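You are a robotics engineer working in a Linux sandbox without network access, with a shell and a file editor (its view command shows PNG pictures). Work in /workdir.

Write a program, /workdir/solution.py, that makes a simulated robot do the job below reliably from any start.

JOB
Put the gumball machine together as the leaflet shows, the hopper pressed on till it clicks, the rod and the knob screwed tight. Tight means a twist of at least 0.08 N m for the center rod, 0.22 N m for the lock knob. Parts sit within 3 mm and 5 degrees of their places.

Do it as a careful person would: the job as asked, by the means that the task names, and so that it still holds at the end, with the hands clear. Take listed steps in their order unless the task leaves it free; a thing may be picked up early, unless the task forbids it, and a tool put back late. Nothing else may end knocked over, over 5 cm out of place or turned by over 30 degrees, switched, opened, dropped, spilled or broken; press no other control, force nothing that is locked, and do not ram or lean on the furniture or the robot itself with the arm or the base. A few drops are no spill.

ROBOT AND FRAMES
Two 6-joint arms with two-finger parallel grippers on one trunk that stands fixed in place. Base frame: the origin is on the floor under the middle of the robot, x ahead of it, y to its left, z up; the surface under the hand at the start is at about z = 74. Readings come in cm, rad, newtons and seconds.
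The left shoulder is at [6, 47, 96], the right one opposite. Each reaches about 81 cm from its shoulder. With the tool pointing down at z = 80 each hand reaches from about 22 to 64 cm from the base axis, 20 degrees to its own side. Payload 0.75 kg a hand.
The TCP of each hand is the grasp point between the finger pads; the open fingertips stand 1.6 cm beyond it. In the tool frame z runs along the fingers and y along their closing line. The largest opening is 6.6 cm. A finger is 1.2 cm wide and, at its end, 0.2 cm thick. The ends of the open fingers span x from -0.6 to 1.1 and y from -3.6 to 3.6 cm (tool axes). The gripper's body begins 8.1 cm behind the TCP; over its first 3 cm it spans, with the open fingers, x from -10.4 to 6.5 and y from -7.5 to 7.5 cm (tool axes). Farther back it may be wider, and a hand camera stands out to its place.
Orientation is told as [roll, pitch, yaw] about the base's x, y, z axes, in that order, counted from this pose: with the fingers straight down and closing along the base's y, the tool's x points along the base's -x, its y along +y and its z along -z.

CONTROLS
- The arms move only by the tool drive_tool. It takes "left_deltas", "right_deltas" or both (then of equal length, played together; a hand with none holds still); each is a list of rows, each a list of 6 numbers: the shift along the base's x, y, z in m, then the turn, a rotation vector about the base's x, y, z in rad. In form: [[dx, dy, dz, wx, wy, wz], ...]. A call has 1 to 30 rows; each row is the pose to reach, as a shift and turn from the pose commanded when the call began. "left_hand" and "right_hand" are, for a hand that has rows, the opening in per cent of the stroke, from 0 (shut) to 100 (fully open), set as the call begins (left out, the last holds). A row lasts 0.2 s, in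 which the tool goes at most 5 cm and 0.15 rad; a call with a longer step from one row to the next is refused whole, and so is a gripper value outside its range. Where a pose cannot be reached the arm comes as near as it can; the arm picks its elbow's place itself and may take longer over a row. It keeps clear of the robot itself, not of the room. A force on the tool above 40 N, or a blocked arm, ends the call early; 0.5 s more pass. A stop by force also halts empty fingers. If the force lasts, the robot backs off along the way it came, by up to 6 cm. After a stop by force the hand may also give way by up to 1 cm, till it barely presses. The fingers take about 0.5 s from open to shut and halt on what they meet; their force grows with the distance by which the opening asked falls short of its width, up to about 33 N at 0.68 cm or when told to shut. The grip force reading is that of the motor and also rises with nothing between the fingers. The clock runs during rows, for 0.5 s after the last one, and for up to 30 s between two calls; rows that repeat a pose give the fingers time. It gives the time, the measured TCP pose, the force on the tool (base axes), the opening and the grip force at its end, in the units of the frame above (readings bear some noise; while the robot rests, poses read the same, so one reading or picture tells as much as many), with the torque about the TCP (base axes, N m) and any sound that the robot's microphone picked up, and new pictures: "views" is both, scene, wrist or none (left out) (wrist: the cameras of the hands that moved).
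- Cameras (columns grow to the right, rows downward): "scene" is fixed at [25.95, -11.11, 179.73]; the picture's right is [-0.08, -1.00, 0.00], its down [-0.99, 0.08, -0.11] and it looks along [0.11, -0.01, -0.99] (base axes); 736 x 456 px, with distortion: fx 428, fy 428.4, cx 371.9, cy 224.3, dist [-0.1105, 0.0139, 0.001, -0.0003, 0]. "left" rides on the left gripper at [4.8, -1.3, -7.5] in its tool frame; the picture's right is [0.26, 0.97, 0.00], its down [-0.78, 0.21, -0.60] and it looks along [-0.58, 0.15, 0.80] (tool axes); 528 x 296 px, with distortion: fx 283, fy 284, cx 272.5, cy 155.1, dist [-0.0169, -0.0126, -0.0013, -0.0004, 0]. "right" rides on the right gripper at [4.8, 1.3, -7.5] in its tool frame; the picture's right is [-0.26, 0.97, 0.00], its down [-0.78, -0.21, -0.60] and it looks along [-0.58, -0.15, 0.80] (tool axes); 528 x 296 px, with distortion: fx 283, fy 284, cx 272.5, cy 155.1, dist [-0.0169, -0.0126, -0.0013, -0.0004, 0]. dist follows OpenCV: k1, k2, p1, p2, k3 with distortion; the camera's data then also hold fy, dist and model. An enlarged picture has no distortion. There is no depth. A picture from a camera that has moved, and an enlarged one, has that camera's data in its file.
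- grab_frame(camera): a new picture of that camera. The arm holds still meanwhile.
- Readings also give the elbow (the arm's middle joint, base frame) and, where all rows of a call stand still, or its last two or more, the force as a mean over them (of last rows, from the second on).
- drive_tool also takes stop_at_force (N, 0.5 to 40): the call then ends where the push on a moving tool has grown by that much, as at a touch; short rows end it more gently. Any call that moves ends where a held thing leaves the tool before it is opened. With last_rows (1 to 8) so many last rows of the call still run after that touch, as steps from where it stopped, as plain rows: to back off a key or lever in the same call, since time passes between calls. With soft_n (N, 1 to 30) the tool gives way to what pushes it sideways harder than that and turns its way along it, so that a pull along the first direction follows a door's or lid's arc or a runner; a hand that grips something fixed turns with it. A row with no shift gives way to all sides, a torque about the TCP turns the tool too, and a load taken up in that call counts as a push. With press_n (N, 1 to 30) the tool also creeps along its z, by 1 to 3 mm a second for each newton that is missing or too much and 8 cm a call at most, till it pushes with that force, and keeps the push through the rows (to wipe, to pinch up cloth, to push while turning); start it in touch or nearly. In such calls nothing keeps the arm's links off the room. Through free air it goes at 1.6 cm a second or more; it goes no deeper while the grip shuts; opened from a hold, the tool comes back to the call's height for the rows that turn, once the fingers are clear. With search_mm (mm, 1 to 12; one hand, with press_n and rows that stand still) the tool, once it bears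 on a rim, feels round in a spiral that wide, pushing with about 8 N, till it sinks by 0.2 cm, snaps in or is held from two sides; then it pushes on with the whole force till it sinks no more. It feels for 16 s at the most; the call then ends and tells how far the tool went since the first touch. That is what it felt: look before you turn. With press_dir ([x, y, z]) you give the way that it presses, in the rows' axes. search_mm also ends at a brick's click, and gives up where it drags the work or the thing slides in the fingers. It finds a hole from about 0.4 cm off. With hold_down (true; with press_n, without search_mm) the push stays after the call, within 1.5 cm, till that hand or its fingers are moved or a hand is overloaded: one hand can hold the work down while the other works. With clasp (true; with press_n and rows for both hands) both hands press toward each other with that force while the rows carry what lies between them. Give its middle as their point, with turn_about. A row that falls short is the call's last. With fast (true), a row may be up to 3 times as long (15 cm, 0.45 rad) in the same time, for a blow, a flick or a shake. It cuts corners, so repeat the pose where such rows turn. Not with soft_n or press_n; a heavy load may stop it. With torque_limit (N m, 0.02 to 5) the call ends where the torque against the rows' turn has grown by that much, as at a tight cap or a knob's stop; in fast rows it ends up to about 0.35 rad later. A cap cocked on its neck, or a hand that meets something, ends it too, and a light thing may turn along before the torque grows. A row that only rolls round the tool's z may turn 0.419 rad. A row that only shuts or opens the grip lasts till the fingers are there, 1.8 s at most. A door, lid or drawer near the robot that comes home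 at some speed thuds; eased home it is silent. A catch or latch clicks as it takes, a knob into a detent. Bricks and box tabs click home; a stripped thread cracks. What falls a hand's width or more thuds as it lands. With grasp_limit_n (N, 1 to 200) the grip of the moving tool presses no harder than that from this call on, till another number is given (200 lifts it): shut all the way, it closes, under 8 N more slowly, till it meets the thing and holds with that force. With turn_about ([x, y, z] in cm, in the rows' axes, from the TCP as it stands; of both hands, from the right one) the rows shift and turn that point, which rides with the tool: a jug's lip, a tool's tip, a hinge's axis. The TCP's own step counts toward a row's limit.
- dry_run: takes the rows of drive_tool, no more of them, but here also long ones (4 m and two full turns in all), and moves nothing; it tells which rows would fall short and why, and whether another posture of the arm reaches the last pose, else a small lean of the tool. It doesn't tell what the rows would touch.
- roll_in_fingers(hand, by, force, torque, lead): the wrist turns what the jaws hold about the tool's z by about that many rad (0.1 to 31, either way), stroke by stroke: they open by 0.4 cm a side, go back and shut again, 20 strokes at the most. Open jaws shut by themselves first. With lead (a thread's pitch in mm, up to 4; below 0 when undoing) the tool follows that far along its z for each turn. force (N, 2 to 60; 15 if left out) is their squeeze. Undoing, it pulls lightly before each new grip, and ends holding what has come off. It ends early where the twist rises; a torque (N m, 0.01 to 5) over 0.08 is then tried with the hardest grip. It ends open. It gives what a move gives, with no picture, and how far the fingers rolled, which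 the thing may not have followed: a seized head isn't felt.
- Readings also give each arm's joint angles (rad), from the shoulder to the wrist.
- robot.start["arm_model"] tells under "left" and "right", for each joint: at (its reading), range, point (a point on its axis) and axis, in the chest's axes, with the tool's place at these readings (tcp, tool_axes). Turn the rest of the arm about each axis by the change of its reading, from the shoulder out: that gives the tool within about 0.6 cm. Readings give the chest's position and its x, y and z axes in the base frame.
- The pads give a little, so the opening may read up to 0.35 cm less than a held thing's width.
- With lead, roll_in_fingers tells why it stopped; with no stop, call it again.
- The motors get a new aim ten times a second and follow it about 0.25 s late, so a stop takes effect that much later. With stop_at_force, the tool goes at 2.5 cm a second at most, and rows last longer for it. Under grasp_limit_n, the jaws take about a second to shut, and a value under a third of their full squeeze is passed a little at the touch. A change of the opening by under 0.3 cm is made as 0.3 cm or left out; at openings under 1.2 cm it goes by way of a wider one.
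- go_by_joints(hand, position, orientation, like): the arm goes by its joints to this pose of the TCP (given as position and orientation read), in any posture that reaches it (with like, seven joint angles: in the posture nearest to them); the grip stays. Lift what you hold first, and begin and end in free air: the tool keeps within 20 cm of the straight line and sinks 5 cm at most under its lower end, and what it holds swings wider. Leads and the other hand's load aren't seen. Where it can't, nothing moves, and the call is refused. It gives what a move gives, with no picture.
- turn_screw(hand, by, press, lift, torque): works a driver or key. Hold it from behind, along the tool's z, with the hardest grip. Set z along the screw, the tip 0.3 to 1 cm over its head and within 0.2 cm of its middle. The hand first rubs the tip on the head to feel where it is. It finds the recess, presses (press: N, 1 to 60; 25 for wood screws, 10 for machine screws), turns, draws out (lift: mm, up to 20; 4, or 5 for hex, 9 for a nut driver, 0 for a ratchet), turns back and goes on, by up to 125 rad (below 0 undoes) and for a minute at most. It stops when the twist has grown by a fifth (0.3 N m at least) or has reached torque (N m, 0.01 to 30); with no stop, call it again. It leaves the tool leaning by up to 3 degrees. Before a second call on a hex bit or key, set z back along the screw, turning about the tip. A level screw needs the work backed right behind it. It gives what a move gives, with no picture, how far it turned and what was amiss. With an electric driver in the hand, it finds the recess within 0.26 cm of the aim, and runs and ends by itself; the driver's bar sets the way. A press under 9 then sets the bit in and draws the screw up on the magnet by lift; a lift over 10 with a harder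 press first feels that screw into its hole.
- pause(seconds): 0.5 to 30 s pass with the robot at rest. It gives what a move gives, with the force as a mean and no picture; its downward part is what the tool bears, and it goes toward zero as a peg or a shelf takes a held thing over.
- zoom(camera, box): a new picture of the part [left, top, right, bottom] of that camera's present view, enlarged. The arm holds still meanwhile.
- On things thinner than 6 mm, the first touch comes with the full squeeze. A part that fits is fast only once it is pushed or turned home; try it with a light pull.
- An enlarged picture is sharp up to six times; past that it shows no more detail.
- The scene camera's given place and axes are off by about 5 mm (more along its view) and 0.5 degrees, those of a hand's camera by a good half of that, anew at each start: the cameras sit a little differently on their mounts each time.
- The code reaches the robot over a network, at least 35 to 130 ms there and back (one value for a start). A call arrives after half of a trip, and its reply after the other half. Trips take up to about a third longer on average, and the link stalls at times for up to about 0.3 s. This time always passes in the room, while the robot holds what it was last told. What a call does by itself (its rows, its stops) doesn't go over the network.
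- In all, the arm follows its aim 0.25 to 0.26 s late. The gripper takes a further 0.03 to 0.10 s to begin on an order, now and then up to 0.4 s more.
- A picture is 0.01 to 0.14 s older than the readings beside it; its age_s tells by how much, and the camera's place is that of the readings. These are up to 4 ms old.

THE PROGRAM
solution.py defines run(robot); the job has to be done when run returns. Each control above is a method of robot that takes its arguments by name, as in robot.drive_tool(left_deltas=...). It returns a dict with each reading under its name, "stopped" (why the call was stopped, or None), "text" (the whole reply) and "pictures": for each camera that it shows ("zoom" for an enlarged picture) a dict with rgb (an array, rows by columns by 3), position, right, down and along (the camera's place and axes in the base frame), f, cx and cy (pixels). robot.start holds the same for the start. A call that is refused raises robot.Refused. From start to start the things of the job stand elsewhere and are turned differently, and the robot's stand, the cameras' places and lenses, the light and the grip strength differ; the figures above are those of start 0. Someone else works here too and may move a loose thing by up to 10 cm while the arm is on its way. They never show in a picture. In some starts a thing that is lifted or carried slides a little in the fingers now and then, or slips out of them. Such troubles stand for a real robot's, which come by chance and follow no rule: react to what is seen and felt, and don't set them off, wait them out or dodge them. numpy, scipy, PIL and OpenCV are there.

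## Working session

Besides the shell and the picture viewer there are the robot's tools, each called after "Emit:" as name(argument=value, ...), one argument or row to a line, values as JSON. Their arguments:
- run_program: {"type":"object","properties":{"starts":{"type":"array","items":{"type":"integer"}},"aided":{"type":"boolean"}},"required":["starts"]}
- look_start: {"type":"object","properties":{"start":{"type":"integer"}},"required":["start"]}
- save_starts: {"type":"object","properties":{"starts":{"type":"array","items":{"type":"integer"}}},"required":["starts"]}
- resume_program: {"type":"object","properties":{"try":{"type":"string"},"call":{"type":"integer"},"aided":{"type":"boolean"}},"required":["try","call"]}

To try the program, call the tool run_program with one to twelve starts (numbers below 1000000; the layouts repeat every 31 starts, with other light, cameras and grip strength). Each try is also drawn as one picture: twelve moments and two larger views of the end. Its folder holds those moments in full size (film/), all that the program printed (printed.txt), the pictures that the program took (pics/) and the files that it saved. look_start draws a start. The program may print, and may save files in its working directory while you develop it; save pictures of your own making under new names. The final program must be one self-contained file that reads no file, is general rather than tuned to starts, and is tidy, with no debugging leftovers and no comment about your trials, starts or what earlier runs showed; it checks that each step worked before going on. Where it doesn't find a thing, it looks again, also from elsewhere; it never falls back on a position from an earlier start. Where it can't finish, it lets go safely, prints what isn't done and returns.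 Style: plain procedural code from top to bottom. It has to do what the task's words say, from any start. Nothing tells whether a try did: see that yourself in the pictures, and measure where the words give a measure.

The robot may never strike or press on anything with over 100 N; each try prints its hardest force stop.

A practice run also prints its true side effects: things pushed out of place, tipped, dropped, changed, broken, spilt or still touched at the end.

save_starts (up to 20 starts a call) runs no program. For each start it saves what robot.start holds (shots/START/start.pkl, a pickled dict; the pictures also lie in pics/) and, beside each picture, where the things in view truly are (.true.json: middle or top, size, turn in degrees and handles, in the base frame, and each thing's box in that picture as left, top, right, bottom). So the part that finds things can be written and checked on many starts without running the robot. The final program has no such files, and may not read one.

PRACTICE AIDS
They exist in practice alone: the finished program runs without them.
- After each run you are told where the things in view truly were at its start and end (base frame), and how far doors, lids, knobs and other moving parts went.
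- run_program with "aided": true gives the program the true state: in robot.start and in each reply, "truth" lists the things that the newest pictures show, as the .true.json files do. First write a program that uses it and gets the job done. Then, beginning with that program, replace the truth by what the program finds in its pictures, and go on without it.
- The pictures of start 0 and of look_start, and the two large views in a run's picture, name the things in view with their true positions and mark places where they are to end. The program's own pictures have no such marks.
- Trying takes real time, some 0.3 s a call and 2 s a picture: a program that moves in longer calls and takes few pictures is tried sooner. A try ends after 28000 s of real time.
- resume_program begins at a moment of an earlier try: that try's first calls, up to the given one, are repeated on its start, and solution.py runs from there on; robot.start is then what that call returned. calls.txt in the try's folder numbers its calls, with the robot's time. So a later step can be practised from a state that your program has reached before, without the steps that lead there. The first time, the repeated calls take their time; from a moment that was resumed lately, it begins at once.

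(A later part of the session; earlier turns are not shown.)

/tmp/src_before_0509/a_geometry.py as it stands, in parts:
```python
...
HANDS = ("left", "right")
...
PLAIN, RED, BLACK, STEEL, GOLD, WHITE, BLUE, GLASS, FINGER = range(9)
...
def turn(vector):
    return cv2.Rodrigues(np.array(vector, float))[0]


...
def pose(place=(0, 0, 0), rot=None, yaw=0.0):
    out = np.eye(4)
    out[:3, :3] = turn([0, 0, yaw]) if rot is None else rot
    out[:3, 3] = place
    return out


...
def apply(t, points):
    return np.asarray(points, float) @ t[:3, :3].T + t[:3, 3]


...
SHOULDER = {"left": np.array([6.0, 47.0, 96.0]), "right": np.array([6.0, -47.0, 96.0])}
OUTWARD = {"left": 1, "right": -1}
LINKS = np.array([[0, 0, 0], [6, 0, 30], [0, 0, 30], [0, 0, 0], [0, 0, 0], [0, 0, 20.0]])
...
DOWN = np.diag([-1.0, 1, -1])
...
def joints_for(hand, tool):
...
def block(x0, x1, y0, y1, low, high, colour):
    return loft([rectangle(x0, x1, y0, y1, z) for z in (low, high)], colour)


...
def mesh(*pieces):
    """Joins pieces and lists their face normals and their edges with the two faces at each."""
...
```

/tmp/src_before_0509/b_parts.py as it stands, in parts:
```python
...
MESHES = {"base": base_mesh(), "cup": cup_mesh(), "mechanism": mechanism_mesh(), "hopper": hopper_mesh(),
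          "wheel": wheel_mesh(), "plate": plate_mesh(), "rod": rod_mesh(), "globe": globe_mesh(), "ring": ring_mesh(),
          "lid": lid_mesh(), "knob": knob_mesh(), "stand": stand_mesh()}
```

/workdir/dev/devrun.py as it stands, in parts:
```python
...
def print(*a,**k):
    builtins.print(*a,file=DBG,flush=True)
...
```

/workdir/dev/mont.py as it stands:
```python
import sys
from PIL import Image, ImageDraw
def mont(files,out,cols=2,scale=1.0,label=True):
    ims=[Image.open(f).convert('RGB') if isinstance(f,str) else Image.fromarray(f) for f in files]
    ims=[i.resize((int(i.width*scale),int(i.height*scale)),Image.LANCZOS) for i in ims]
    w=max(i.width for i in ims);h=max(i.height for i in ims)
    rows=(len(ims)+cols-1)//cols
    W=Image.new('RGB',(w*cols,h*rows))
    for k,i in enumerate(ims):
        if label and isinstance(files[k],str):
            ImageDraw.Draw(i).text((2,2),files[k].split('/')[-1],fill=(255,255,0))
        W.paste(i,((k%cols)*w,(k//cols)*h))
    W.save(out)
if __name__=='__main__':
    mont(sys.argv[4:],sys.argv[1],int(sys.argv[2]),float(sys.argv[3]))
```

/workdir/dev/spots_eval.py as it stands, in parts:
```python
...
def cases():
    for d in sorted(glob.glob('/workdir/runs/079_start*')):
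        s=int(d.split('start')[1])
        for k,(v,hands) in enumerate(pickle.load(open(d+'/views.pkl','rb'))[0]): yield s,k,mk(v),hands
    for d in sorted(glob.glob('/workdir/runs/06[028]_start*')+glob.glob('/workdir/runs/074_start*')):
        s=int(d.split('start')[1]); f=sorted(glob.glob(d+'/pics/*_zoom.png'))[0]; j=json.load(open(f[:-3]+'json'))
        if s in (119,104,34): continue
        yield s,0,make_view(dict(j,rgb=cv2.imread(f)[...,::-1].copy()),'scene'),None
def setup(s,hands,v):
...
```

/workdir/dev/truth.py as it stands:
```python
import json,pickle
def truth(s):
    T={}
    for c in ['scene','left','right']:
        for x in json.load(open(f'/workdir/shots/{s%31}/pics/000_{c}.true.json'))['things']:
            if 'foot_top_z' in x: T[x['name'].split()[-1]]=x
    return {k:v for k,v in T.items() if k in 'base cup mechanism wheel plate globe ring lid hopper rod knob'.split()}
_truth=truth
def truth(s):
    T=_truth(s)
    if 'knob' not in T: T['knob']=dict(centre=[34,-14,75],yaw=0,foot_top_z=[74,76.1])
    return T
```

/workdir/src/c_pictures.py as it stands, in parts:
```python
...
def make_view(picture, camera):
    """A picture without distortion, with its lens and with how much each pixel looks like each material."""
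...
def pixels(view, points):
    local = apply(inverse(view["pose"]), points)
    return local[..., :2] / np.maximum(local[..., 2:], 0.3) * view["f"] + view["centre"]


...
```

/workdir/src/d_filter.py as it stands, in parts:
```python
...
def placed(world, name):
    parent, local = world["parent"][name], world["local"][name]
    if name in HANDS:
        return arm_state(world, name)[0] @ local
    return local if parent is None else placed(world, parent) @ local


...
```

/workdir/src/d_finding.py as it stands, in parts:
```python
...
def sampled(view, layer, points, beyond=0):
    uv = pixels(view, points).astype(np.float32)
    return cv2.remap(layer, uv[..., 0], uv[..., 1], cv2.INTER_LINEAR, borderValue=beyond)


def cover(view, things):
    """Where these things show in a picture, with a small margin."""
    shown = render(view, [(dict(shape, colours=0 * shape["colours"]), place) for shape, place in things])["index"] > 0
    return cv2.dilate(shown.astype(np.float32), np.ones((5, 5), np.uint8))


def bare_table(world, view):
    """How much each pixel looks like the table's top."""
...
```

```bash
cd /workdir; cat src/g_fitting.py src/h_screwing.py
```

```text
# ---------------------------------------------------------------- fitting the parts

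# For each part, in the leaflet's order: what it goes on, its place in the base's frame, in how many turns it fits
# there, and how far it slides in. For a screwed part the place is where it stands on the start of its thread.
SEATS = {"cup": ("base", (0, 0.73, 4.19), 2, 0.55), "mechanism": ("base", (0, -4.91, 4.48), 1, 4.5),
         "hopper": ("base", (0, 0, 8.5), 2, 0.55), "wheel": ("hopper", (0, 0, 9.6), 6, 3.9),
         "plate": ("wheel", (0, 0, 10.5), 3, 1.6), "rod": ("hopper", (0, 0, 12.9), 12, 0.6),
         "globe": ("hopper", (0, 0, 9.6), 12, 1.85), "ring": ("hopper", (0, 0, 18.5), 12, 0.75),
         "lid": ("rod", (0, 0, 19.1), 12, 4.2), "knob": ("rod", (0, 0, 22.75), 12, 0.55)}
ROD_TOP = 23.3
LOWER_PARTS = ("cup", "mechanism", "hopper")
UPPER_PARTS = ("globe", "ring", "lid", "knob")
# These go over a stud. They are held lightly for that, so that they can right themselves on it.
THREADED_ON = ("wheel", "rod", "lid", "knob")
FROM_SIDE, FROM_FRONT = -1.6, -0.5


def seat_pose(world, name):
    """Where a part belongs. One that slides over another is centred on that one."""
    place, host = placed(world, "base") @ world["seats"][name], placed(world, SEATS[name][0])
    if name not in LOWER_PARTS:
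        place[:3, 3] = apply(host, UP * ((inverse(host) @ place)[2, 3] + off_seat(world, "hopper")[2]))
    return place


def off_seat(world, name):
    return difference(placed(world, name), seat_pose(world, name))


def watch_pose(world, target, best_yaw, best_lean=0.45, ray=(-0.62, 0.08, 0.78)):
    """A pose of the left hand, clear of the right one, whose camera sees this point from the side along the ray."""
    things, points = obstacles(world), hand_points(FULL_OPENING)
    other = arm_points("right", placed(world, "right"), carried_points(world, "right"))
    choices = [(1.5 * abs(wrap(yaw - best_yaw)) + distance / 12 + 1.5 * abs(lean - best_lean), yaw, lean, distance)
               for yaw in heading("left", target) + np.linspace(-1.35, 1.35, 19) for lean in np.arange(0.15, 0.8, 0.15)
               for distance in (30, 33, 36, 40, 45) if lean > best_lean - 0.31]
    for _, yaw, lean, distance in sorted(choices):
        rot = turn([0, 0, yaw]) @ turn([0, -lean, 0]) @ DOWN
        tool = pose(target - rot @ (world["mount"]["left"][:3, 3] + distance * np.array(ray)), rot)
        spots = arm_points("left", tool, points)
        if (in_reach("left", tool, SPAN - 1) and tool[0, 3] > 19 and clearance(world, things, spots) > 3
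                and np.linalg.norm(spots[:, None] - other, axis=2).min() > 8):
            return tool
    raise Trouble("the left hand has no place from which to watch")


def change_sides(world, target):
    """Takes the left hand round the right one, from its place beside the machine to that before it or back."""
    first = yaw_of(placed(world, "left") @ pose(rot=DOWN))
    for yaw in np.linspace(first, FROM_FRONT if world["watching"] == FROM_SIDE else FROM_SIDE, 4)[1:]:
        travel(world, "left", watch_pose(world, target, yaw))
    world["watching"] = yaw


def take_post(world, target):
    travel(world, "left", watch_pose(world, target, FROM_SIDE), width=FULL_OPENING)
    world["watching"] = FROM_SIDE


def watch(world, camera, name, points, least=LEAST_MERIT):
    """Measures a part and the machine in a picture enlarged on these points. Gives the names of those that were seen."""
    view, names = snap(world, camera, points), machine(world)[::-1]
    if "hopper" in names and not latched(world):
        loosen(world, "hopper", [0.2, 0.2, 0.1, 0.01, 0.01, 0.03])
    if world["held"].get("right") != name:
        names = dict.fromkeys([name] + names)
    elif camera == "right":
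        observe_held(world, "right", view)
    else:
        names = names[::-1] + [name]
    return {other for other in names if observe(world, view, other, least[other])}


def watch_seat(world, name):
    """Has both hands' cameras measure a part where it meets its seat. Gives the names of the parts that were seen."""
    radius = 0.75 * max(BODIES[name][:3]) + 1.8
    points = placed(world, name)[:3, 3] + corners(radius, -3, 3)
    return watch(world, "right", name, points) | watch(world, "left", name, points)


def expect_machine(world, seen):
    if seen.isdisjoint(machine(world)):
        raise Trouble("the machine isn't where it was")


def watch_machine(world, name):
    """Has the hands' cameras, which have just come to the machine, measure all of it and this part."""
    loosen(world, "base", [0.2, 0.2, 0, 0, 0, 0.02])
    points = np.vstack([outline(world, other, 0.7) for other in machine(world) + [name]])
    watch(world, "right", name, points, SURE_MERIT)
    expect_machine(world, watch(world, "left", name, points, SURE_MERIT))


def square_up_hopper(world):
    """The plug under the hopper is oblong. Holds the hopper up for the left hand's camera to see which way that lies."""
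    grip = inverse(world["local"]["hopper"])
    place = pose([30, -10, 111], yaw=1.0 - yaw_of(grip @ pose(rot=DOWN)))
    travel(world, "right", place @ grip)
    travel(world, "left", watch_pose(world, place[:3, 3], FROM_SIDE, 0.95, (-0.83, 0.1, 0.55)), width=FULL_OPENING)
    loosen_grip(world, "right", 0.5)
    observe_held(world, "right", snap(world, "right", outline(world, "hopper", 1.5)))
    view = snap(world, "left", outline(world, "hopper", 2.0))
    observe(world, view, "hopper")
    view["pose"], place = placed(world, "left eye"), placed(world, "hopper")
    fits = [fit_pose(view, HOPPER_PLUG, place @ pose(yaw=yaw), np.diag([3e-3] * 3 + [1e-5] * 3), [(MESHES["hopper"], place)])
            for yaw in (0, np.pi / 2)]
    print("   plug", [fit and round(fit["merit"], 2) for fit in fits], tr("hopper"), round(np.degrees(yaw_of(place))))  # DBG
    if not all(fits):
        raise Trouble("the hopper's plug doesn't show")
    if fits[1]["merit"] > fits[0]["merit"]:
        set_frame(world, "hopper", "right", world["local"]["hopper"] @ pose(yaw=np.pi / 2), np.zeros(6))
        loosen_grip(world, "right", 1.0)
    park(world, "left")
    world["seats"]["hopper"] = plan_fitting(world, "hopper", [(0, "right", inverse(world["local"]["hopper"]))])[2]
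    if world["seats"]["hopper"] is None:
        raise Trouble("the hopper can't be turned to fit")


def nudge(world, shift, angle=0.0, wait=0, **options):
    """Shifts the right hand's aim and turns it about its own axis, leaving the lead on each joint as it is."""
    first = world["aim"]["right"]
    last = joints_for("right", pose(shift) @ forward("right", first)[0]) + [0, 0, 0, 0, 0, angle]
    return drive(world, "right", [first] * wait + [last] * 3, **options)


def bring_over(world, name):
    """Carries the held part over the machine and has both hands' cameras measure it there."""
    entry = SEATS[name][3]
    top = max(placed(world, other)[2, 3] + BODIES[other][3] for other in machine(world))
    travel(world, "right", tool_for(world, "right", raised(seat_pose(world, name), max(entry + 2, top + 1.2 - seat_pose(world, name)[2, 3]))))
    take_post(world, seat_pose(world, name)[:3, 3] + UP * entry)
    loosen_grip(world, "right", 1.0)
    watch_machine(world, name)
    report(world, "over", name)  # DBG


def line_up(world, name, offset):
    """Holds the part just over the mouth of its seat, as exactly as the cameras can tell."""
    goal = lambda gap: tool_for(world, "right", pose(offset + UP * (SEATS[name][3] + gap)) @ seat_pose(world, name))
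    glide(world, "right", [goal(1.0)], pace=1.5, grasp_limit_n=4 if name in THREADED_ON else 200)
    for attempt in range(7):
        settle(world, "right", goal(0.4), world["local"][name][:3, 3], 0.05 if attempt else 0.15)
        loosen_grip(world, "right", 0.15)
        expect_machine(world, watch_seat(world, name))
        report(world, "lined", name)  # DBG
        if attempt in (0, 3):
            change_sides(world, placed(world, name)[:3, 3])
            watch_seat(world, name)
            report(world, "other side", name)  # DBG
        miss = off_seat(world, name)
        if attempt and length(miss[:2] - offset[:2]) < 0.05 + 0.01 * attempt and length(miss[3:]) < 0.022 + 0.003 * attempt:
            return


def lower(world, name):
    """Lowers the part in short steps until it bears on something. Tells whether it has gone into its seat."""
    start, sent, lag, force, entry = world["read"]["right"][2, 3], 0.0, 0.0, 0.0, SEATS[name][3]
    height = lambda: off_seat(world, name)[2]
    guided = lambda: entry > 3 and height() < entry - 1.9
    while (height() > (0.3 if force > 3.5 else -0.2 if name in THREADED_ON else -0.5)
           and lag < (0.9 if guided() else 0.33 if name in THREADS else 0.55)):
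        step = 0.35 if height() > 0.9 else 0.17
        force = nudge(world, -step * UP)["right_mean force"][2]
        sent += step
        lag = sent - start + world["read"]["right"][2, 3]
        print("    low", round(sent, 2), round(lag, 2), (off_seat(world, name)[:3] * 10).round(1), world["reply"]["right_mean force"])  # DBG
    if force > 8:
        nudge(world, UP * max(lag - 0.15, 0))
    loosen_grip(world, "right", 0.5)
    watch_seat(world, name)
    report(world, "lowered", name)  # DBG
    return sits(world, name) or guided()


def sits(world, name):
    miss = off_seat(world, name)
    return (length(miss[:2]) < 0.3 and miss[2] < np.clip(0.3 * SEATS[name][3], 0.3, 0.45)
            and length(miss[3:5]) < max(0.07, 0.25 / MESHES[name]["radius"]))


def latched(world):
    """The hopper's catch snaps when it takes and pops when it lets go."""
    return world["heard"].rfind("snap") > world["heard"].rfind("pop")


def press_home(world, name):
    """Takes the hopper, or a part that bears on it, by its middle and pushes straight down until the hopper clicks."""
    straddle(world, name)
    set_fingers(world, "right", 0, 5, grasp_limit_n=200)
    for _ in range(3):
        for camera in HANDS:
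            watch(world, camera, "hopper", np.vstack([outline(world, other, 0.7) for other in ("base", "hopper")]))
        play = placed(world, "base")[:3, 1]
        aside = off_seat(world, "hopper")[:3] @ play
        report(world, "centring", "hopper")  # DBG
        if abs(aside) < 0.13:
            break
        nudge(world, -aside * play)
    way, first = -UP - 0.16 * turn([0, 0, world["aim"]["right"][0]])[:, 0], world["aim"]["right"]
    for _ in range(12):
        if latched(world) or world["reply"]["stopped"] or world["reply"]["right_ft_force"][2] > 30:
            break
        aside = give_way(world) * [1, 1, 0]
        first = joints_for("right", pose(aside) @ forward("right", first)[0])
        nudge(world, 0.5 * way + aside)
        print("    press", world["reply"]["right_ft_force"], tr("hopper"))  # DBG
    drive(world, "right", [first] * 3)
    set_fingers(world, "right", GRIPS[name][1] + 1.3)
    if not latched(world):
        raise Trouble("the hopper doesn't click")
    pin(world, "hopper", SEATS["hopper"][1][2])


def insert(world, name):
    """Sets the held part into its seat, trying beside the first aim where it catches on the rim."""
    if name == "hopper":
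        square_up_hopper(world)
    bring_over(world, name)
    for x, y in ((0, 0), (0, 0), (0.12, 0), (-0.12, 0), (0, 0.12), (0, -0.12)):
        line_up(world, name, np.array([x, y, 0]))
        if lower(world, name):
            let_go(world, "right", SEATS[name][0], [0.05, 0.05, 0.1, 0.015, 0.015, 0.015])
            return
    raise Trouble(f"the {name} doesn't go into its place")


def inspect(world, name):
    """Tells whether a part that the fingers have left sits in its place. It may have slid there by itself."""
    view = snap(world, "left", np.vstack([outline(world, name, 1.0), apply(seat_pose(world, name), MESHES[name]["points"])]))
    left_at, stuck = world["local"][name], measure(world, view, name)
    world["local"][name] = inverse(placed(world, SEATS[name][0])) @ seat_pose(world, name)
    home = measure(world, view, name)
    if stuck and (not home or stuck["merit"] > home["merit"] + 0.02):
        world["local"][name] = left_at
    seen = watch_seat(world, name)
    report(world, "inspected", name)  # DBG
    return name in seen and sits(world, name)


def revisit(world, name):
    """Brings the empty hands back to a part that was left on the machine. Tells whether it sits in its place."""
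    place = seat_pose(world, name)
    top = max(placed(world, other)[2, 3] + BODIES[other][3] for other in machine(world))
    travel(world, "right", pose([*place[:2, 3], top + 3.5], turn([0, 0, 0.4]) @ DOWN), width=FULL_OPENING)
    take_post(world, place[:3, 3])
    loosen(world, name, [0.1, 0.1, 0.2, 0.02, 0.02, 0.05])
    watch_machine(world, "base")
    return inspect(world, name)


def pin(world, name, height):
    """Notes that a part is now fast at this height in the base."""
    host = placed(world, SEATS[name][0])
    local = inverse(host) @ placed(world, "base") @ pose(UP * height, yaw=yaw_of(inverse(placed(world, "base")) @ placed(world, name)))
    set_frame(world, name, SEATS[name][0], pose(local[:3, 3] * UP, yaw=yaw_of(local)), [0.03, 0.03, 0.05, 0.003, 0.003, 0.02])


# ---------------------------------------------------------------- screwing

# For each screwed part: the twist (N m) beyond which it counts as tight, and its height then.
THREADS = {"rod": (0.17, 12.3), "knob": (0.27, 22.2)}
FLATS = {"rod": 6, "knob": 12}
PITCH = 0.1
STROKE = np.pi / 3
FREE_STROKES = 31


def give_way(world, push=0.0):
    """The shift that takes the right hand away from what pushes it, all but this upward push."""
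    axes = turn([0, 0, world["aim"]["right"][0]])
    force = (world["reply"].get("right_mean force") or np.zeros(3)) @ axes - push * UP
    return axes @ ((force - np.clip(force, -1, 1)) * [0.012, 0.06, 0.03])


def roll(world, angle, wait=0, push=0.0, **options):
    """Turns the right hand about its own axis. It follows the thread down and gives way to what pushes it."""
    reply = nudge(world, give_way(world, push) - UP * PITCH * angle / (2 * np.pi), angle, wait, **options)
    if reply["stopped"] or "pop" in str(reply.get("heard")):
        raise Trouble("the hand was stopped while it turned" if reply["stopped"] else "the hopper has come loose")
    return reply["right_moment"][2]


def roll_back(world, name, angle):
    nudge(world, give_way(world) * [1, 1, 0], -angle, 2, width=GRIPS[name][1] + 1.3, fast=True)


def straddle(world, name):
    """Sets the open fingers, upright, on both sides of a part that stands in its place, square to two flats."""
    flats, place = FLATS.get(name, 12), placed(world, name)
    tools = [pose(place[:3, 3], yaw=yaw_of(place) + 2 * np.pi * k / flats) @ pose(UP * GRIPS[name][0] - DOWN @ TIP, DOWN) for k in range(flats)]
    tool = min(tools, key=lambda tool: abs(joints_for("right", tool)[5] + STROKE / 2))
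    set_fingers(world, "right", open_width(name, tool), 2)
    glide(world, "right", [raised(tool, 0.3)], pace=1.0)
    watch_seat(world, name)
    settle(world, "right", pose(placed(world, name)[:3, 3] - place[:3, 3]) @ tool, TIP * [0, 0, 1], 0.06, 8, 0.7)
    world["way"]["right"] = np.zeros(6)
    drive(world, "right", [joints_for("right", world["read"]["right"]) + world["bias"]["right"]] * 2)


def run_down(world, name):
    """Runs a part down the free length of its thread with a light grip, noting the twist that reads as none."""
    twists = world["idle twists"]
    while len(twists) < FREE_STROKES and (len(twists) < 6 or np.mean(twists[-2:]) < np.median(twists) + 0.08):
        twists.append(roll(world, STROKE, 5, width=0, grasp_limit_n=6))
        print("   ", len(twists), twists[-1], world["reply"]["right_mean force"], opening(world, "right"), world["reply"]["right_position"], tr(name))  # DBG
        roll_back(world, name, STROKE)
    return np.median(twists)


def seated(world):
    return max(world["twists"]) > 0.05


def tight(world, name):
    return np.mean(sorted(world["twists"])[-3:]) > THREADS[name][0]


def note_twist(world, twist_now, idle):
    if twist_now - idle > 0.03:
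        twist_now = (twist_now + call(world, "pause", seconds=0.5)["right_moment"][2]) / 2
    world["twists"].append(twist_now - idle)
    print("   ", 0, round(twist_now - idle, 3), world["reply"]["right_mean force"], opening(world, "right"), tr("knob" if "knob" in machine(world) else "rod"), tr("base"))  # DBG


def shut_on(world, name, force):
    set_fingers(world, "right", 0, 5, grasp_limit_n=force)
    if abs(opening(world, "right") - GRIPS[name][1]) > 0.3:
        raise Trouble(f"the {name} didn't come between the fingers")
    return opening(world, "right")


def find_flats(world, name):
    """Feels round a part for where it is narrowest, and leaves the open fingers square to these flats."""
    side, widths = 2 * np.pi / FLATS[name], []
    for _ in range(6):
        widths.append(shut_on(world, name, 7))
        roll_back(world, name, side / 6)
    flats = np.angle(-np.exp(-2j * np.pi * np.arange(6) / 6) @ widths) / FLATS[name]
    print("    flats", widths, round(np.degrees(flats)))  # DBG
    nudge(world, np.zeros(3), flats - 0.02)


def light_stroke(world, name, idle):
    """Turns a part on with a light grip, and no farther than to where it begins to bear."""
    shut_on(world, name, 14)
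    for _ in range(3):
        if not seated(world):
            note_twist(world, roll(world, STROKE / 3), idle)


def firm_stroke(world, name, idle):
    """Turns a part on by one of its sides, in small steps and with the hardest grip, bearing down on it."""
    find_flats(world, name)
    shut_on(world, name, 7)
    roll(world, 0.0, width=0, grasp_limit_n=14)
    for _ in range(72 // FLATS[name]):
        if not tight(world, name):
            note_twist(world, roll(world, 2 * np.pi / 72, push=6.0, width=0, grasp_limit_n=200), idle)


def tighten(world, name, idle):
    """Goes on stroke by stroke, each at the same height on the part, until the twist has clearly passed the mark."""
    height = lambda: forward("right", world["aim"]["right"])[0][2, 3]
    level = height()
    for _ in range(20):
        if tight(world, name):
            return
        if seated(world):
            firm_stroke(world, name, idle)
        else:
            light_stroke(world, name, idle)
            level -= PITCH * STROKE / (2 * np.pi)
        nudge(world, UP * max(level - height(), 0))
        roll_back(world, name, 0 if seated(world) else STROKE)
    raise Trouble(f"the {name} doesn't get tight")


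def screw_down(world, name):
    fix_aim(world, "right")
    straddle(world, name)
    idle = run_down(world, name)
    mark(world, name + "_run")  # DBG
    tighten(world, name, idle)
    pin(world, name, THREADS[name][1])
```

```bash
cd /workdir; cat dev/spots_eval.py; cat dev/devrun.py dev/xlib4.py dev/xfull.py dev/xsurvey.py dev/x22.py dev/xviews.py
```

```text
from load import *
import load,sys,collections
def mk(v):
    P=v['pose']; return make_view(dict(rgb=v['rgb'],f=v['f'],cx=v['centre'][0],cy=v['centre'][1],position=P[:3,3],right=P[:3,0],down=P[:3,1],along=P[:3,2]),v['camera'])
def cases():
    for d in sorted(glob.glob('/workdir/runs/079_start*')):
        s=int(d.split('start')[1])
        for k,(v,hands) in enumerate(pickle.load(open(d+'/views.pkl','rb'))[0]): yield s,k,mk(v),hands
    for d in sorted(glob.glob('/workdir/runs/06[028]_start*')+glob.glob('/workdir/runs/074_start*')):
        s=int(d.split('start')[1]); f=sorted(glob.glob(d+'/pics/*_zoom.png'))[0]; j=json.load(open(f[:-3]+'json'))
        if s in (119,104,34): continue
        yield s,0,make_view(dict(j,rgb=cv2.imread(f)[...,::-1].copy()),'scene'),None
def setup(s,hands,v):
    w=world_of(s%31); w['back']=np.inf
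    for h in HANDS:
        w['read'][h]=hands[h][0] if hands else side_pose(h)
    c=v['camera']
    if c=='scene': set_frame(w,'scene',None,v['pose'],[.5,.5,1,.009,.009,.009])
    else: w['local'][c+' eye']=inverse(placed(w,c))@v['pose']
    key='/tmp/pose_%d_%s.npy'%(s,str(np.round(v['pose'][:3,3]).astype(int)).replace(' ','_'))
    import os
    if not os.path.exists(key):
        for n in ('lid','hopper','base','ring','plate','wheel','cup','lid'): observe(w,v,n,.4)
        np.save(key,placed(w,eye_of(c)))
    P=np.load(key); v['pose']=P
    if c!='scene': w['read'][c]=P@inverse(w['local'][c+' eye']); w['offsets'][c]=np.zeros(6); w['local'][c]=pose()
    return w
def visible(w,v,n):
    T=placed(w,n); uv=pixels(v,apply(T,MESHES[n]['points']))
    if not((uv>3)&(uv<v['size']-3)).all(): return False
    if n=='globe': sh=dict(MESHES[n],colours=MESHES[n]['colours']*0)
    else: sh=MESHES[n]
    a=render(v,[(sh,T)])['index']>0; r=render(v,[(sh,T)]+in_the_way(w,v,[n],sh,T)); b=r['owners'][r['index']]==0
    return b.sum()>.85*a.sum() and length(T[:3,3]-v['pose'][:3,3])<(62 if v['camera']!='scene' else 999)
if __name__=='__main__':
    R=collections.defaultdict(list); names=[n for n in SIGNS if n!='rod']; t0=time.time()
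    for s,k,v,hands in cases():
        w=setup(s,hands,v); bare=bare_table(w,v); full=dict(w['local']); kind='hand' if k else 'oblique' if v['pose'][2,2]>-.8 else 'scene'
        vis={n:visible(w,v,n) for n in names}; true={n:placed(w,n)[:3,3] for n in names}
        for i,n in enumerate(names):
            if not vis[n]: continue
            missing=names[i:]+['rod']*(i<=names.index('stand')) if kind!='hand' else [n]+['rod']*(n=='stand')
            w['local']={a:b for a,b in full.items() if a not in missing}
            if OLD:=len(sys.argv)>1: sp=likely_spots(v,bare_table(v),n,obstacles(w,missing),None)
            else: sp=likely_spots(w,v,bare,n,missing)
            d=[length((p-true[n])[:2]) for _,p in sp]; r=next((j for j,x in enumerate(d) if x<2.2),9)
            R[kind,n].append((r,d[r] if r<9 else np.nan,sp[r][0] if r<9 else 0,s,k))
    for kind in('scene','oblique','hand'):
        for n in names:
            a=np.array(R[kind,n])
            if len(a): print(kind,n.ljust(9),'n',len(a),'first',(a[:,0]==0).sum(),'top5',(a[:,0]<9).sum(),'err %.1f %.1f'%(np.nanmean(a[:,1]),np.nanmax(a[:,1])),'score %.2f'%a[a[:,0]<9,2].min(initial=9),[(int(x[3]),int(x[4])) for x in a if x[0]==9][:6])
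    print(time.time()-t0)

# ---- dev harness
import pickle,traceback,time
LOG=[]; OBS=[]; TRUTH={}
import builtins
DBG=open('dbg.txt','w')
def print(*a,**k):
    builtins.print(*a,file=DBG,flush=True)
def say(*a):
    print(*a); builtins.print(*a)
np.set_printoptions(precision=2,suppress=True,linewidth=200)
class Proxy:
    def __init__(s,r): s.r=r; s.start=r.start; s.Refused=r.Refused; s.note(r.start)
    def note(s,rep):
        t=rep.get('truth')
        if t:
            for x in (t if isinstance(t,list) else t['things']):
                n=x['name'].split()[-1]
                if n in MESHES and 'foot_top_z' in x: TRUTH[n]=x
    def __getattr__(s,n):
        def f(**kw):
            rep=getattr(s.r,n)(**kw); s.note(rep); LOG.append((n,kw,{k:v for k,v in rep.items() if k not in('pictures',)}))
            extra=[l for l in rep['text'].split('\n') if not l.startswith(('stops so far','left','right','chest','clock','truth','picture','zoom','1','2','3','4','5','6')) and l.strip() or 'out of reach' in l]
            if n not in('zoom','grab_frame') and (extra or rep['stopped']): print('   #%d %s: %s'%(len(LOG),n,' | '.join(extra)[:420]))
            return rep
        return f
_measure=measure
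def measure(world,view,name):
    before=placed(world,name); f=_measure(world,view,name)
    OBS.append(dict(call=len(LOG),name=name,view=dict({k:v for k,v in view.items() if k not in('image','looks','rgb')},jpg=view.setdefault('_j',None) if view.get('_j') is not None else view.update(_j=cv2.imencode('.jpg',view['rgb'],[1,95])[1]) or view['_j']),before=before,fit=f,
        frames={n:placed(world,n) for n in world['local']},parent=dict(world['parent']),width={h:opening(world,h) for h in HANDS},doubt=None if f is None else f['rates']@world['doubt']@f['rates'].T))
    if VERBOSE: print('   obs%d #%d %s %s'%(len(OBS)-1,len(LOG),view['camera'],name),'none' if f is None else 'n%d m%.2f s%.0f %s'%(f['count'],f['merit'],f['surprise'],(f['step']*[10,10,10,57,57,57]).round(1)))
    return f
VERBOSE=True
def from_truth(world):
    for n,x in TRUTH.items():
        set_frame(world,n,'table',pose([x['centre'][0],x['centre'][1],x['foot_top_z'][0]-74],yaw=np.radians(x['yaw']-90*(n=='rod'))),[.3,.3,0,0,0,.03])
    x=TRUTH['rod']; set_frame(world,'stand','table',pose([x['centre'][0],x['centre'][1],0]),[.3,.3,0,0,0,.03])
    world['back']=x['centre'][0]+11
def tell(world,*names):
    for n in names:
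        x=TRUTH[n]; T=placed(world,n); c=apply(T,[0,0,BODIES[n][3]/2])
        print('   TRUE',n,x['centre'],x['yaw'],'tilt',x['tilt'],x['foot_top_z'],'| est',c.round(2),round(np.degrees(yaw_of(T)),1),'tilt',round(np.degrees(tilt_of(T)),1))
real_run=run
def run(robot):
    t0=time.process_time()
    try: main(Proxy(robot))
    except Exception: say(traceback.format_exc()[-700:])
    finally: pickle.dump(dict(log=LOG,obs=OBS),open('log.pkl','wb')); print('cpu',round(time.process_time()-t0),'calls',len(LOG))
def checkpoint(world,tag):
    w={k:v for k,v in world.items() if k not in('robot',)}
    w['reply']={k:v for k,v in w['reply'].items() if k!='pictures'}; w['lens']={c:{k:v for k,v in l.items() if k!='rgb'} for c,l in w['lens'].items()}
    pickle.dump((w,TRUTH,CALL0[0]+len(LOG)),open('cp_%s.pkl'%tag,'wb')); print('CHECKPOINT',tag,CALL0[0]+len(LOG))
CALL0=[0]
def restore(robot,path):
    w,t,n=pickle.load(open(path,'rb')); w['robot']=robot; w.setdefault('heard',''); w.setdefault('astray',set()); w.setdefault('mishaps',0); w.setdefault('twists',[0.]*3); TRUTH.update(t); CALL0[0]=n
    return w
def rel(world,name,seat):
    return (difference(inverse(placed(world,'base'))@placed(world,name),seat)*[10,10,10,57,57,57]).round(1)
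def true_rel(name):
    if name not in TRUTH or 'base' not in TRUTH: return ''
    b,x=TRUTH['base'],TRUTH[name]; d=turn([0,0,-np.radians(b['yaw'])])@(np.array(x['centre'])-b['centre'])
    return 'true rel %s foot %.1f yaw %.0f tilt %d base %s %s'%(d[:2].round(2),x['foot_top_z'][0]-74,wrap(x['yaw']-b['yaw'],360),x['tilt'],b['centre'][:2],b['yaw'])
def true_rel(name):
    if name not in TRUTH or 'base' not in TRUTH: return ''
    b,x=TRUTH['base'],TRUTH[name]; d=turn([0,0,-np.radians(b['yaw'])])@(np.array(x['centre'])-b['centre'])
    return 'true rel %s foot %.1f yaw %.0f tilt %d base %s %s'%(d[:2].round(2),x['foot_top_z'][0]-74,wrap(x['yaw']-b['yaw'],360),x['tilt'],b['centre'][:2],b['yaw'])
def tr(n): x=TRUTH.get(n); return x and (x['centre'],x['yaw'])
def true_w(name):
    if name not in TRUTH or 'base' not in TRUTH: return ''
    x=TRUTH[name]; b=TRUTH['base']; d=np.array(x['centre'])-b['centre']
    return 'TRUE %s foot %.1f yaw %.0f tilt %d'%(d[:2].round(1),x['foot_top_z'][0]-74,x['yaw']-b['yaw'],x['tilt'])
def report(world,tag,name):
    print('  ',tag,name,(off_seat(world,name)*[10,10,10,57,57,57]).round(1),true_w(name),'w',opening(world,'right'))
MARKS={}
def mark(world,tag):
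    MARKS[tag]=MARKS.get(tag,0)+1
    print('T',world['reply']['clock'],end=' '); checkpoint(world,tag+('' if MARKS[tag]==1 else str(MARKS[tag])))
def main(robot): real_run(robot)
def main(robot):
    world=new_world(robot)
    try: survey(world)
    except Trouble as t: say('TROUBLE',t)
    bad=[]
    for n in MESHES:
        if n in world['local'] and n in TRUTH:
            x=TRUTH[n]; T=placed(world,n); d=length(T[:2,3]-x['centre'][:2]); per=SIGNS[n][4]
            dy=abs(wrap(np.degrees(yaw_of(T))-x['yaw']+90*(n=='rod'),per)) if per else 0
            if d>1.6 or dy>12: bad.append((n,round(d,1),round(dy)))
    say('calls',len(LOG),'bad',bad)
import glob
def find_cp(robot,pattern):
    c=robot.start['clock']
    for f in glob.glob(pattern):
        w=pickle.load(open(f,'rb'))[0]
        if abs(w['reply']['clock']-c)<3 and length(np.array(w['reply']['right_position'])-robot.start['right_position'])<.3 and f.count('_')==2: return f
    raise Exception('no cp')
def main(robot):
    f=find_cp(robot,'/workdir/runs/%s_start*/cp_*.pkl'%RUN); name=f.split('cp_')[1][:-4].rstrip('0123456789')
    world=restore(robot,f); names=list(SEATS); k=names.index(name)
    assemble(world,names[k:k+COUNT]); clear_hands(world); say(world['heard'][-20:])
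def main(robot):
    world=new_world(robot); out=[]
    def keep(v): out.append((dict(rgb=v['rgb'],f=v['f'],centre=v['centre'],pose=v['pose'],camera=v['camera']),{h:(placed(world,h),opening(world,h)) for h in HANDS}))
    for h in HANDS: park(world,h)
    keep(overview(world,'scene'))
    for hand,x,y,yaw,lean in LOOKOUTS:
        travel(world, hand, pose([x, y, 108], turn([0, 0, yaw]) @ turn([0, lean, 0]) @ DOWN), width=FULL_OPENING)
        keep(overview(world,hand)); park(world,hand)
    pickle.dump((out,TRUTH),open('views.pkl','wb'))
```

```bash
cd /workdir; cat > /tmp/look.py <<'E'
from spots_eval import *
out=[]
for s,k,v,hands in cases():
    if (s,k) in [(139,0),(144,0),(104,0),(119,0)]:
        w=setup(s,hands,v); bare=bare_table(w,v)
        im=v['rgb'].copy()
        for n in MESHES:
            if n in w['local']:
                uv=pixels(v,apply(placed(w,n),MESHES[n]['middle'])); cv2.circle(im,tuple(uv.astype(int).tolist()),3,(0,255,0),-1)
        out.append(np.hstack([im,np.dstack([bare*255]*3).astype(np.uint8)])); print(s,v['pose'].round(2))
    if len(out)==4: break
cv2.imwrite('/tmp/a.png',np.vstack(out)[...,::-1])
E
cp /tmp/look.py dev/look2.py; dev/py dev/look2.py
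```

```text
104 [[  0.67  -0.56   0.49 -25.11]
 [ -0.75  -0.5    0.44 -57.48]
 [ -0.    -0.66  -0.75 190.89]
 [  0.     0.     0.     1.  ]]
119 [[   0.97   -0.13    0.19   15.43]
 [  -0.23   -0.53    0.82 -118.84]
 [  -0.01   -0.84   -0.55  157.65]
 [   0.      0.      0.      1.  ]]
139 [[  0.91  -0.24   0.34   6.93]
 [ -0.42  -0.52   0.75 -80.49]
 [  0.    -0.82  -0.57 137.42]
 [  0.     0.     0.     1.  ]]
144 [[  0.92  -0.21   0.33   8.54]
 [ -0.39  -0.5    0.77 -85.93]
 [ -0.    -0.84  -0.55 134.68]
 [  0.     0.     0.     1.  ]]
```

View /tmp/a.png

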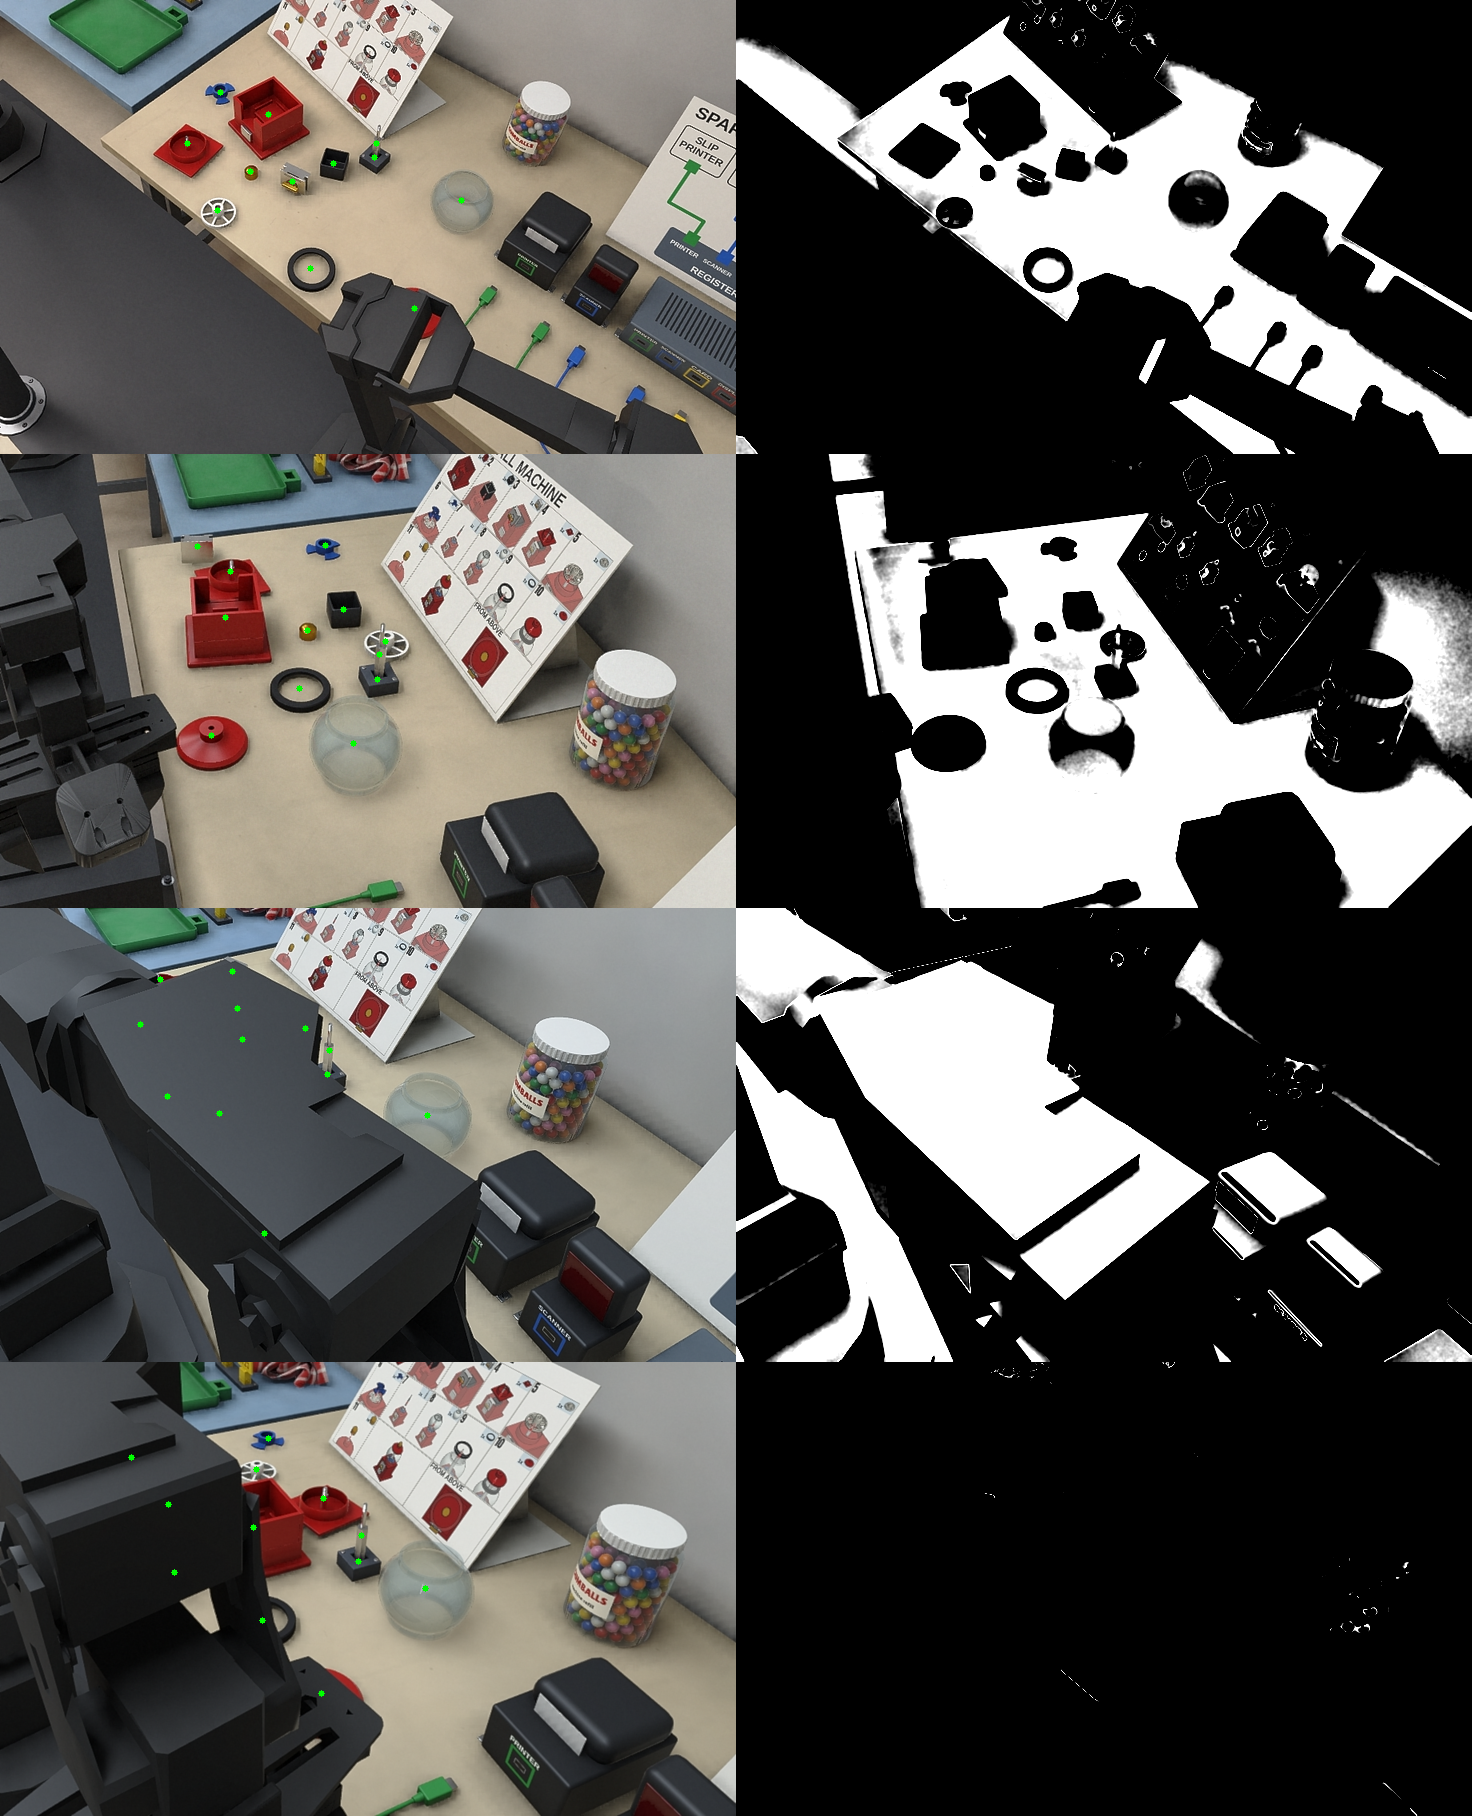

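```bash
cd /workdir; cat dev/load.py; cat dev/cams.py | head -30; cat > dev/park_eval.py <<'E'
from load import *
UPPER=mesh(block(-4.5, 10, -5, 5, -8, 34, BLACK)); FORE=mesh(block(-4,4,-4.5,4.5,-4,34,BLACK)); PALM=mesh(block(-11,7,-7,7,-24,-6,BLACK))
def arm_shapes(hand, tool):
    joints = joints_for(hand, tool)
    upper = pose(SHOULDER[hand], turn([0,0,joints[0]]) @ turn([0, joints[1], 0]))
    fore = upper @ pose(LINKS[1], turn([0, joints[2], 0]))
    return [(UPPER, upper), (FORE, fore), (PALM, tool)]
if __name__=='__main__':
  pts=np.mgrid[24:62:2,-50:28:2,76:77][...,0].transpose(1,2,0)
  for s in [0,34,104,119,139,144]+list(range(1,201,9)):
    st=pickle.load(open(f'/workdir/shots/{s}/start.pkl','rb')); v=make_view(st['pictures']['scene'],'scene')
    print(s,v['pose'][:3,3].round())
    for hand in HANDS:
      for r,z in ((26.4,10),(20,10)):
        row=[]
        for sw in (-1.2,-.8,-.4,0,.43,.75,1.05,1.35):
            T=pose(SHOULDER[hand], yaw=OUTWARD[hand] * sw) @ pose([r, 0, z], DOWN)
            row.append(sampled(v,cover(v,arm_shapes(hand,T)),pts).mean())
        if max(row[4:])>.01: print('   ',hand,r,np.round(row,2))
E
dev/py dev/park_eval.py
```

```text
import glob,sys,pickle,json,time
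sys.path.insert(0,'/workdir/dev')
for f in sorted(glob.glob('/workdir/src/*.py')): exec(compile(open(f).read(),f,'exec'),globals())
from mont import mont
from truth import truth
np.set_printoptions(precision=2,suppress=True,linewidth=200)
def draw(view,shape,place,others,im=None,col=(0,255,0)):
    im=view['rgb'].copy() if im is None else im
    S=edge_samples(view,shape,place,others)
    for u,v in pixels(view,S['points']): im[int(round(v)),int(round(u))]=col
    return im
def drawall(world,view,names):
    view['pose']=placed(world,eye_of(view['camera'])); im=view['rgb'].copy()
    for n in names:
        sh=finger_mesh(opening(world,n),True) if n in HANDS else MESHES[n]; T=placed(world,n)
        draw(view,sh,T,in_the_way(world,view,[n],sh,T),im)
    return im
class _R: pass
def world_of(s):
    r=_R(); r.start=pickle.load(open(f'/workdir/shots/{s}/start.pkl','rb')); w=new_world(r); tr=truth(s)
    for n,x in tr.items(): set_frame(w,n,'table',pose([x['centre'][0],x['centre'][1],x['foot_top_z'][0]-74],yaw=np.radians(x['yaw']-90*(n=='rod'))),[.3,.3,0,0,0,.03])
    x=tr['rod']; set_frame(w,'stand','table',pose([x['centre'][0],x['centre'][1],0]),[.3,.3,0,0,0,.03]); w['back']=x['centre'][0]+11
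    return w
def run_dir(r): return glob.glob(f'/workdir/runs/{r}*')[0]
def load_run(r): return pickle.load(open(run_dir(r)+'/log.pkl','rb'))
def obs_view(o):
    v=o['view']; P=v['pose']
    return make_view(dict(rgb=v['rgb'] if 'rgb' in v else cv2.imdecode(v['jpg'],1),f=v['f'],cx=v['centre'][0],cy=v['centre'][1],position=P[:3,3],right=P[:3,0],down=P[:3,1],along=P[:3,2]),v['camera'])
def obs_things(o):
    n=o['name']; sh=finger_mesh(o['width'][n],False) if n in HANDS else MESHES[n]
    oth=[] if n in HANDS else [(MESHES[k],T) for k,T in o['frames'].items() if k in MESHES and k!=n]+[(finger_mesh(o['width'][h],True),o['frames'][h]) for h in HANDS]
    T=o['before']; A=T if o['fit'] is None else twist(o['fit']['step'],apply(T,sh['middle']))@T
    return sh,T,A,oth
def show(r,idx,cols=3,scale=1,gamma=.8,raw=False,prior=False):
    O=load_run(r)['obs'] if isinstance(r,str) else r; ims=[]
    for i in idx:
        o=O[i]; v=obs_view(o); sh,T,A,oth=obs_things(o); im=(255*(v['rgb']/255)**gamma).astype(np.uint8)
        if prior: draw(v,sh,T,oth,im,(255,0,255))
        if not raw: draw(v,sh,A,oth,im)
        cv2.putText(im,'%d %s %s %s'%(i,v['camera'],o['name'],'' if o['fit'] is None else '%.2f'%o['fit']['merit']),(2,12),0,.45,(255,255,0))
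        ims.append(cv2.resize(im,(528,int(im.shape[0]*528/im.shape[1])),interpolation=cv2.INTER_AREA) if im.shape[1]>528 else im)
    mont(ims,'/tmp/a.png',cols,scale)
import pickle,glob,numpy as np,sys
np.set_printoptions(precision=2,suppress=True,linewidth=200)
out=[]
for s in sorted(int(d.split('/')[-1]) for d in glob.glob('/workdir/shots/*')):
    st=pickle.load(open(f'/workdir/shots/{s}/start.pkl','rb')); p=st['pictures']['scene']
    out.append((p['along'][2],s,np.round(p['position']),np.array(p['along']),round(p['f'])))
for o in sorted(out,key=lambda o:-o[0])[:14]: print(*o[1:])
0 [ 26. -11. 180.]
34 [ 12. -67. 159.]
    right 26.4 [0.1  0.42 0.63 0.62 0.47 0.27 0.05 0.  ]
    right 20 [0.1  0.44 0.7  0.69 0.52 0.31 0.1  0.01]
104 [-25. -57. 190.]
    right 26.4 [0.72 0.44 0.29 0.28 0.26 0.24 0.24 0.26]
    right 20 [0.66 0.45 0.31 0.29 0.25 0.23 0.23 0.27]Traceback (most recent call last):
  File "/workdir/dev/park_eval.py", line 11, in <module>
    st=pickle.load(open(f'/workdir/shots/{s}/start.pkl','rb')); v=make_view(st['pictures']['scene'],'scene')
                   ~~~~^^^^^^^^^^^^^^^^^^^^^^^^^^^^^^^^^^^^^^
FileNotFoundError: [Errno 2] No such file or directory: '/workdir/shots/119/start.pkl'
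```

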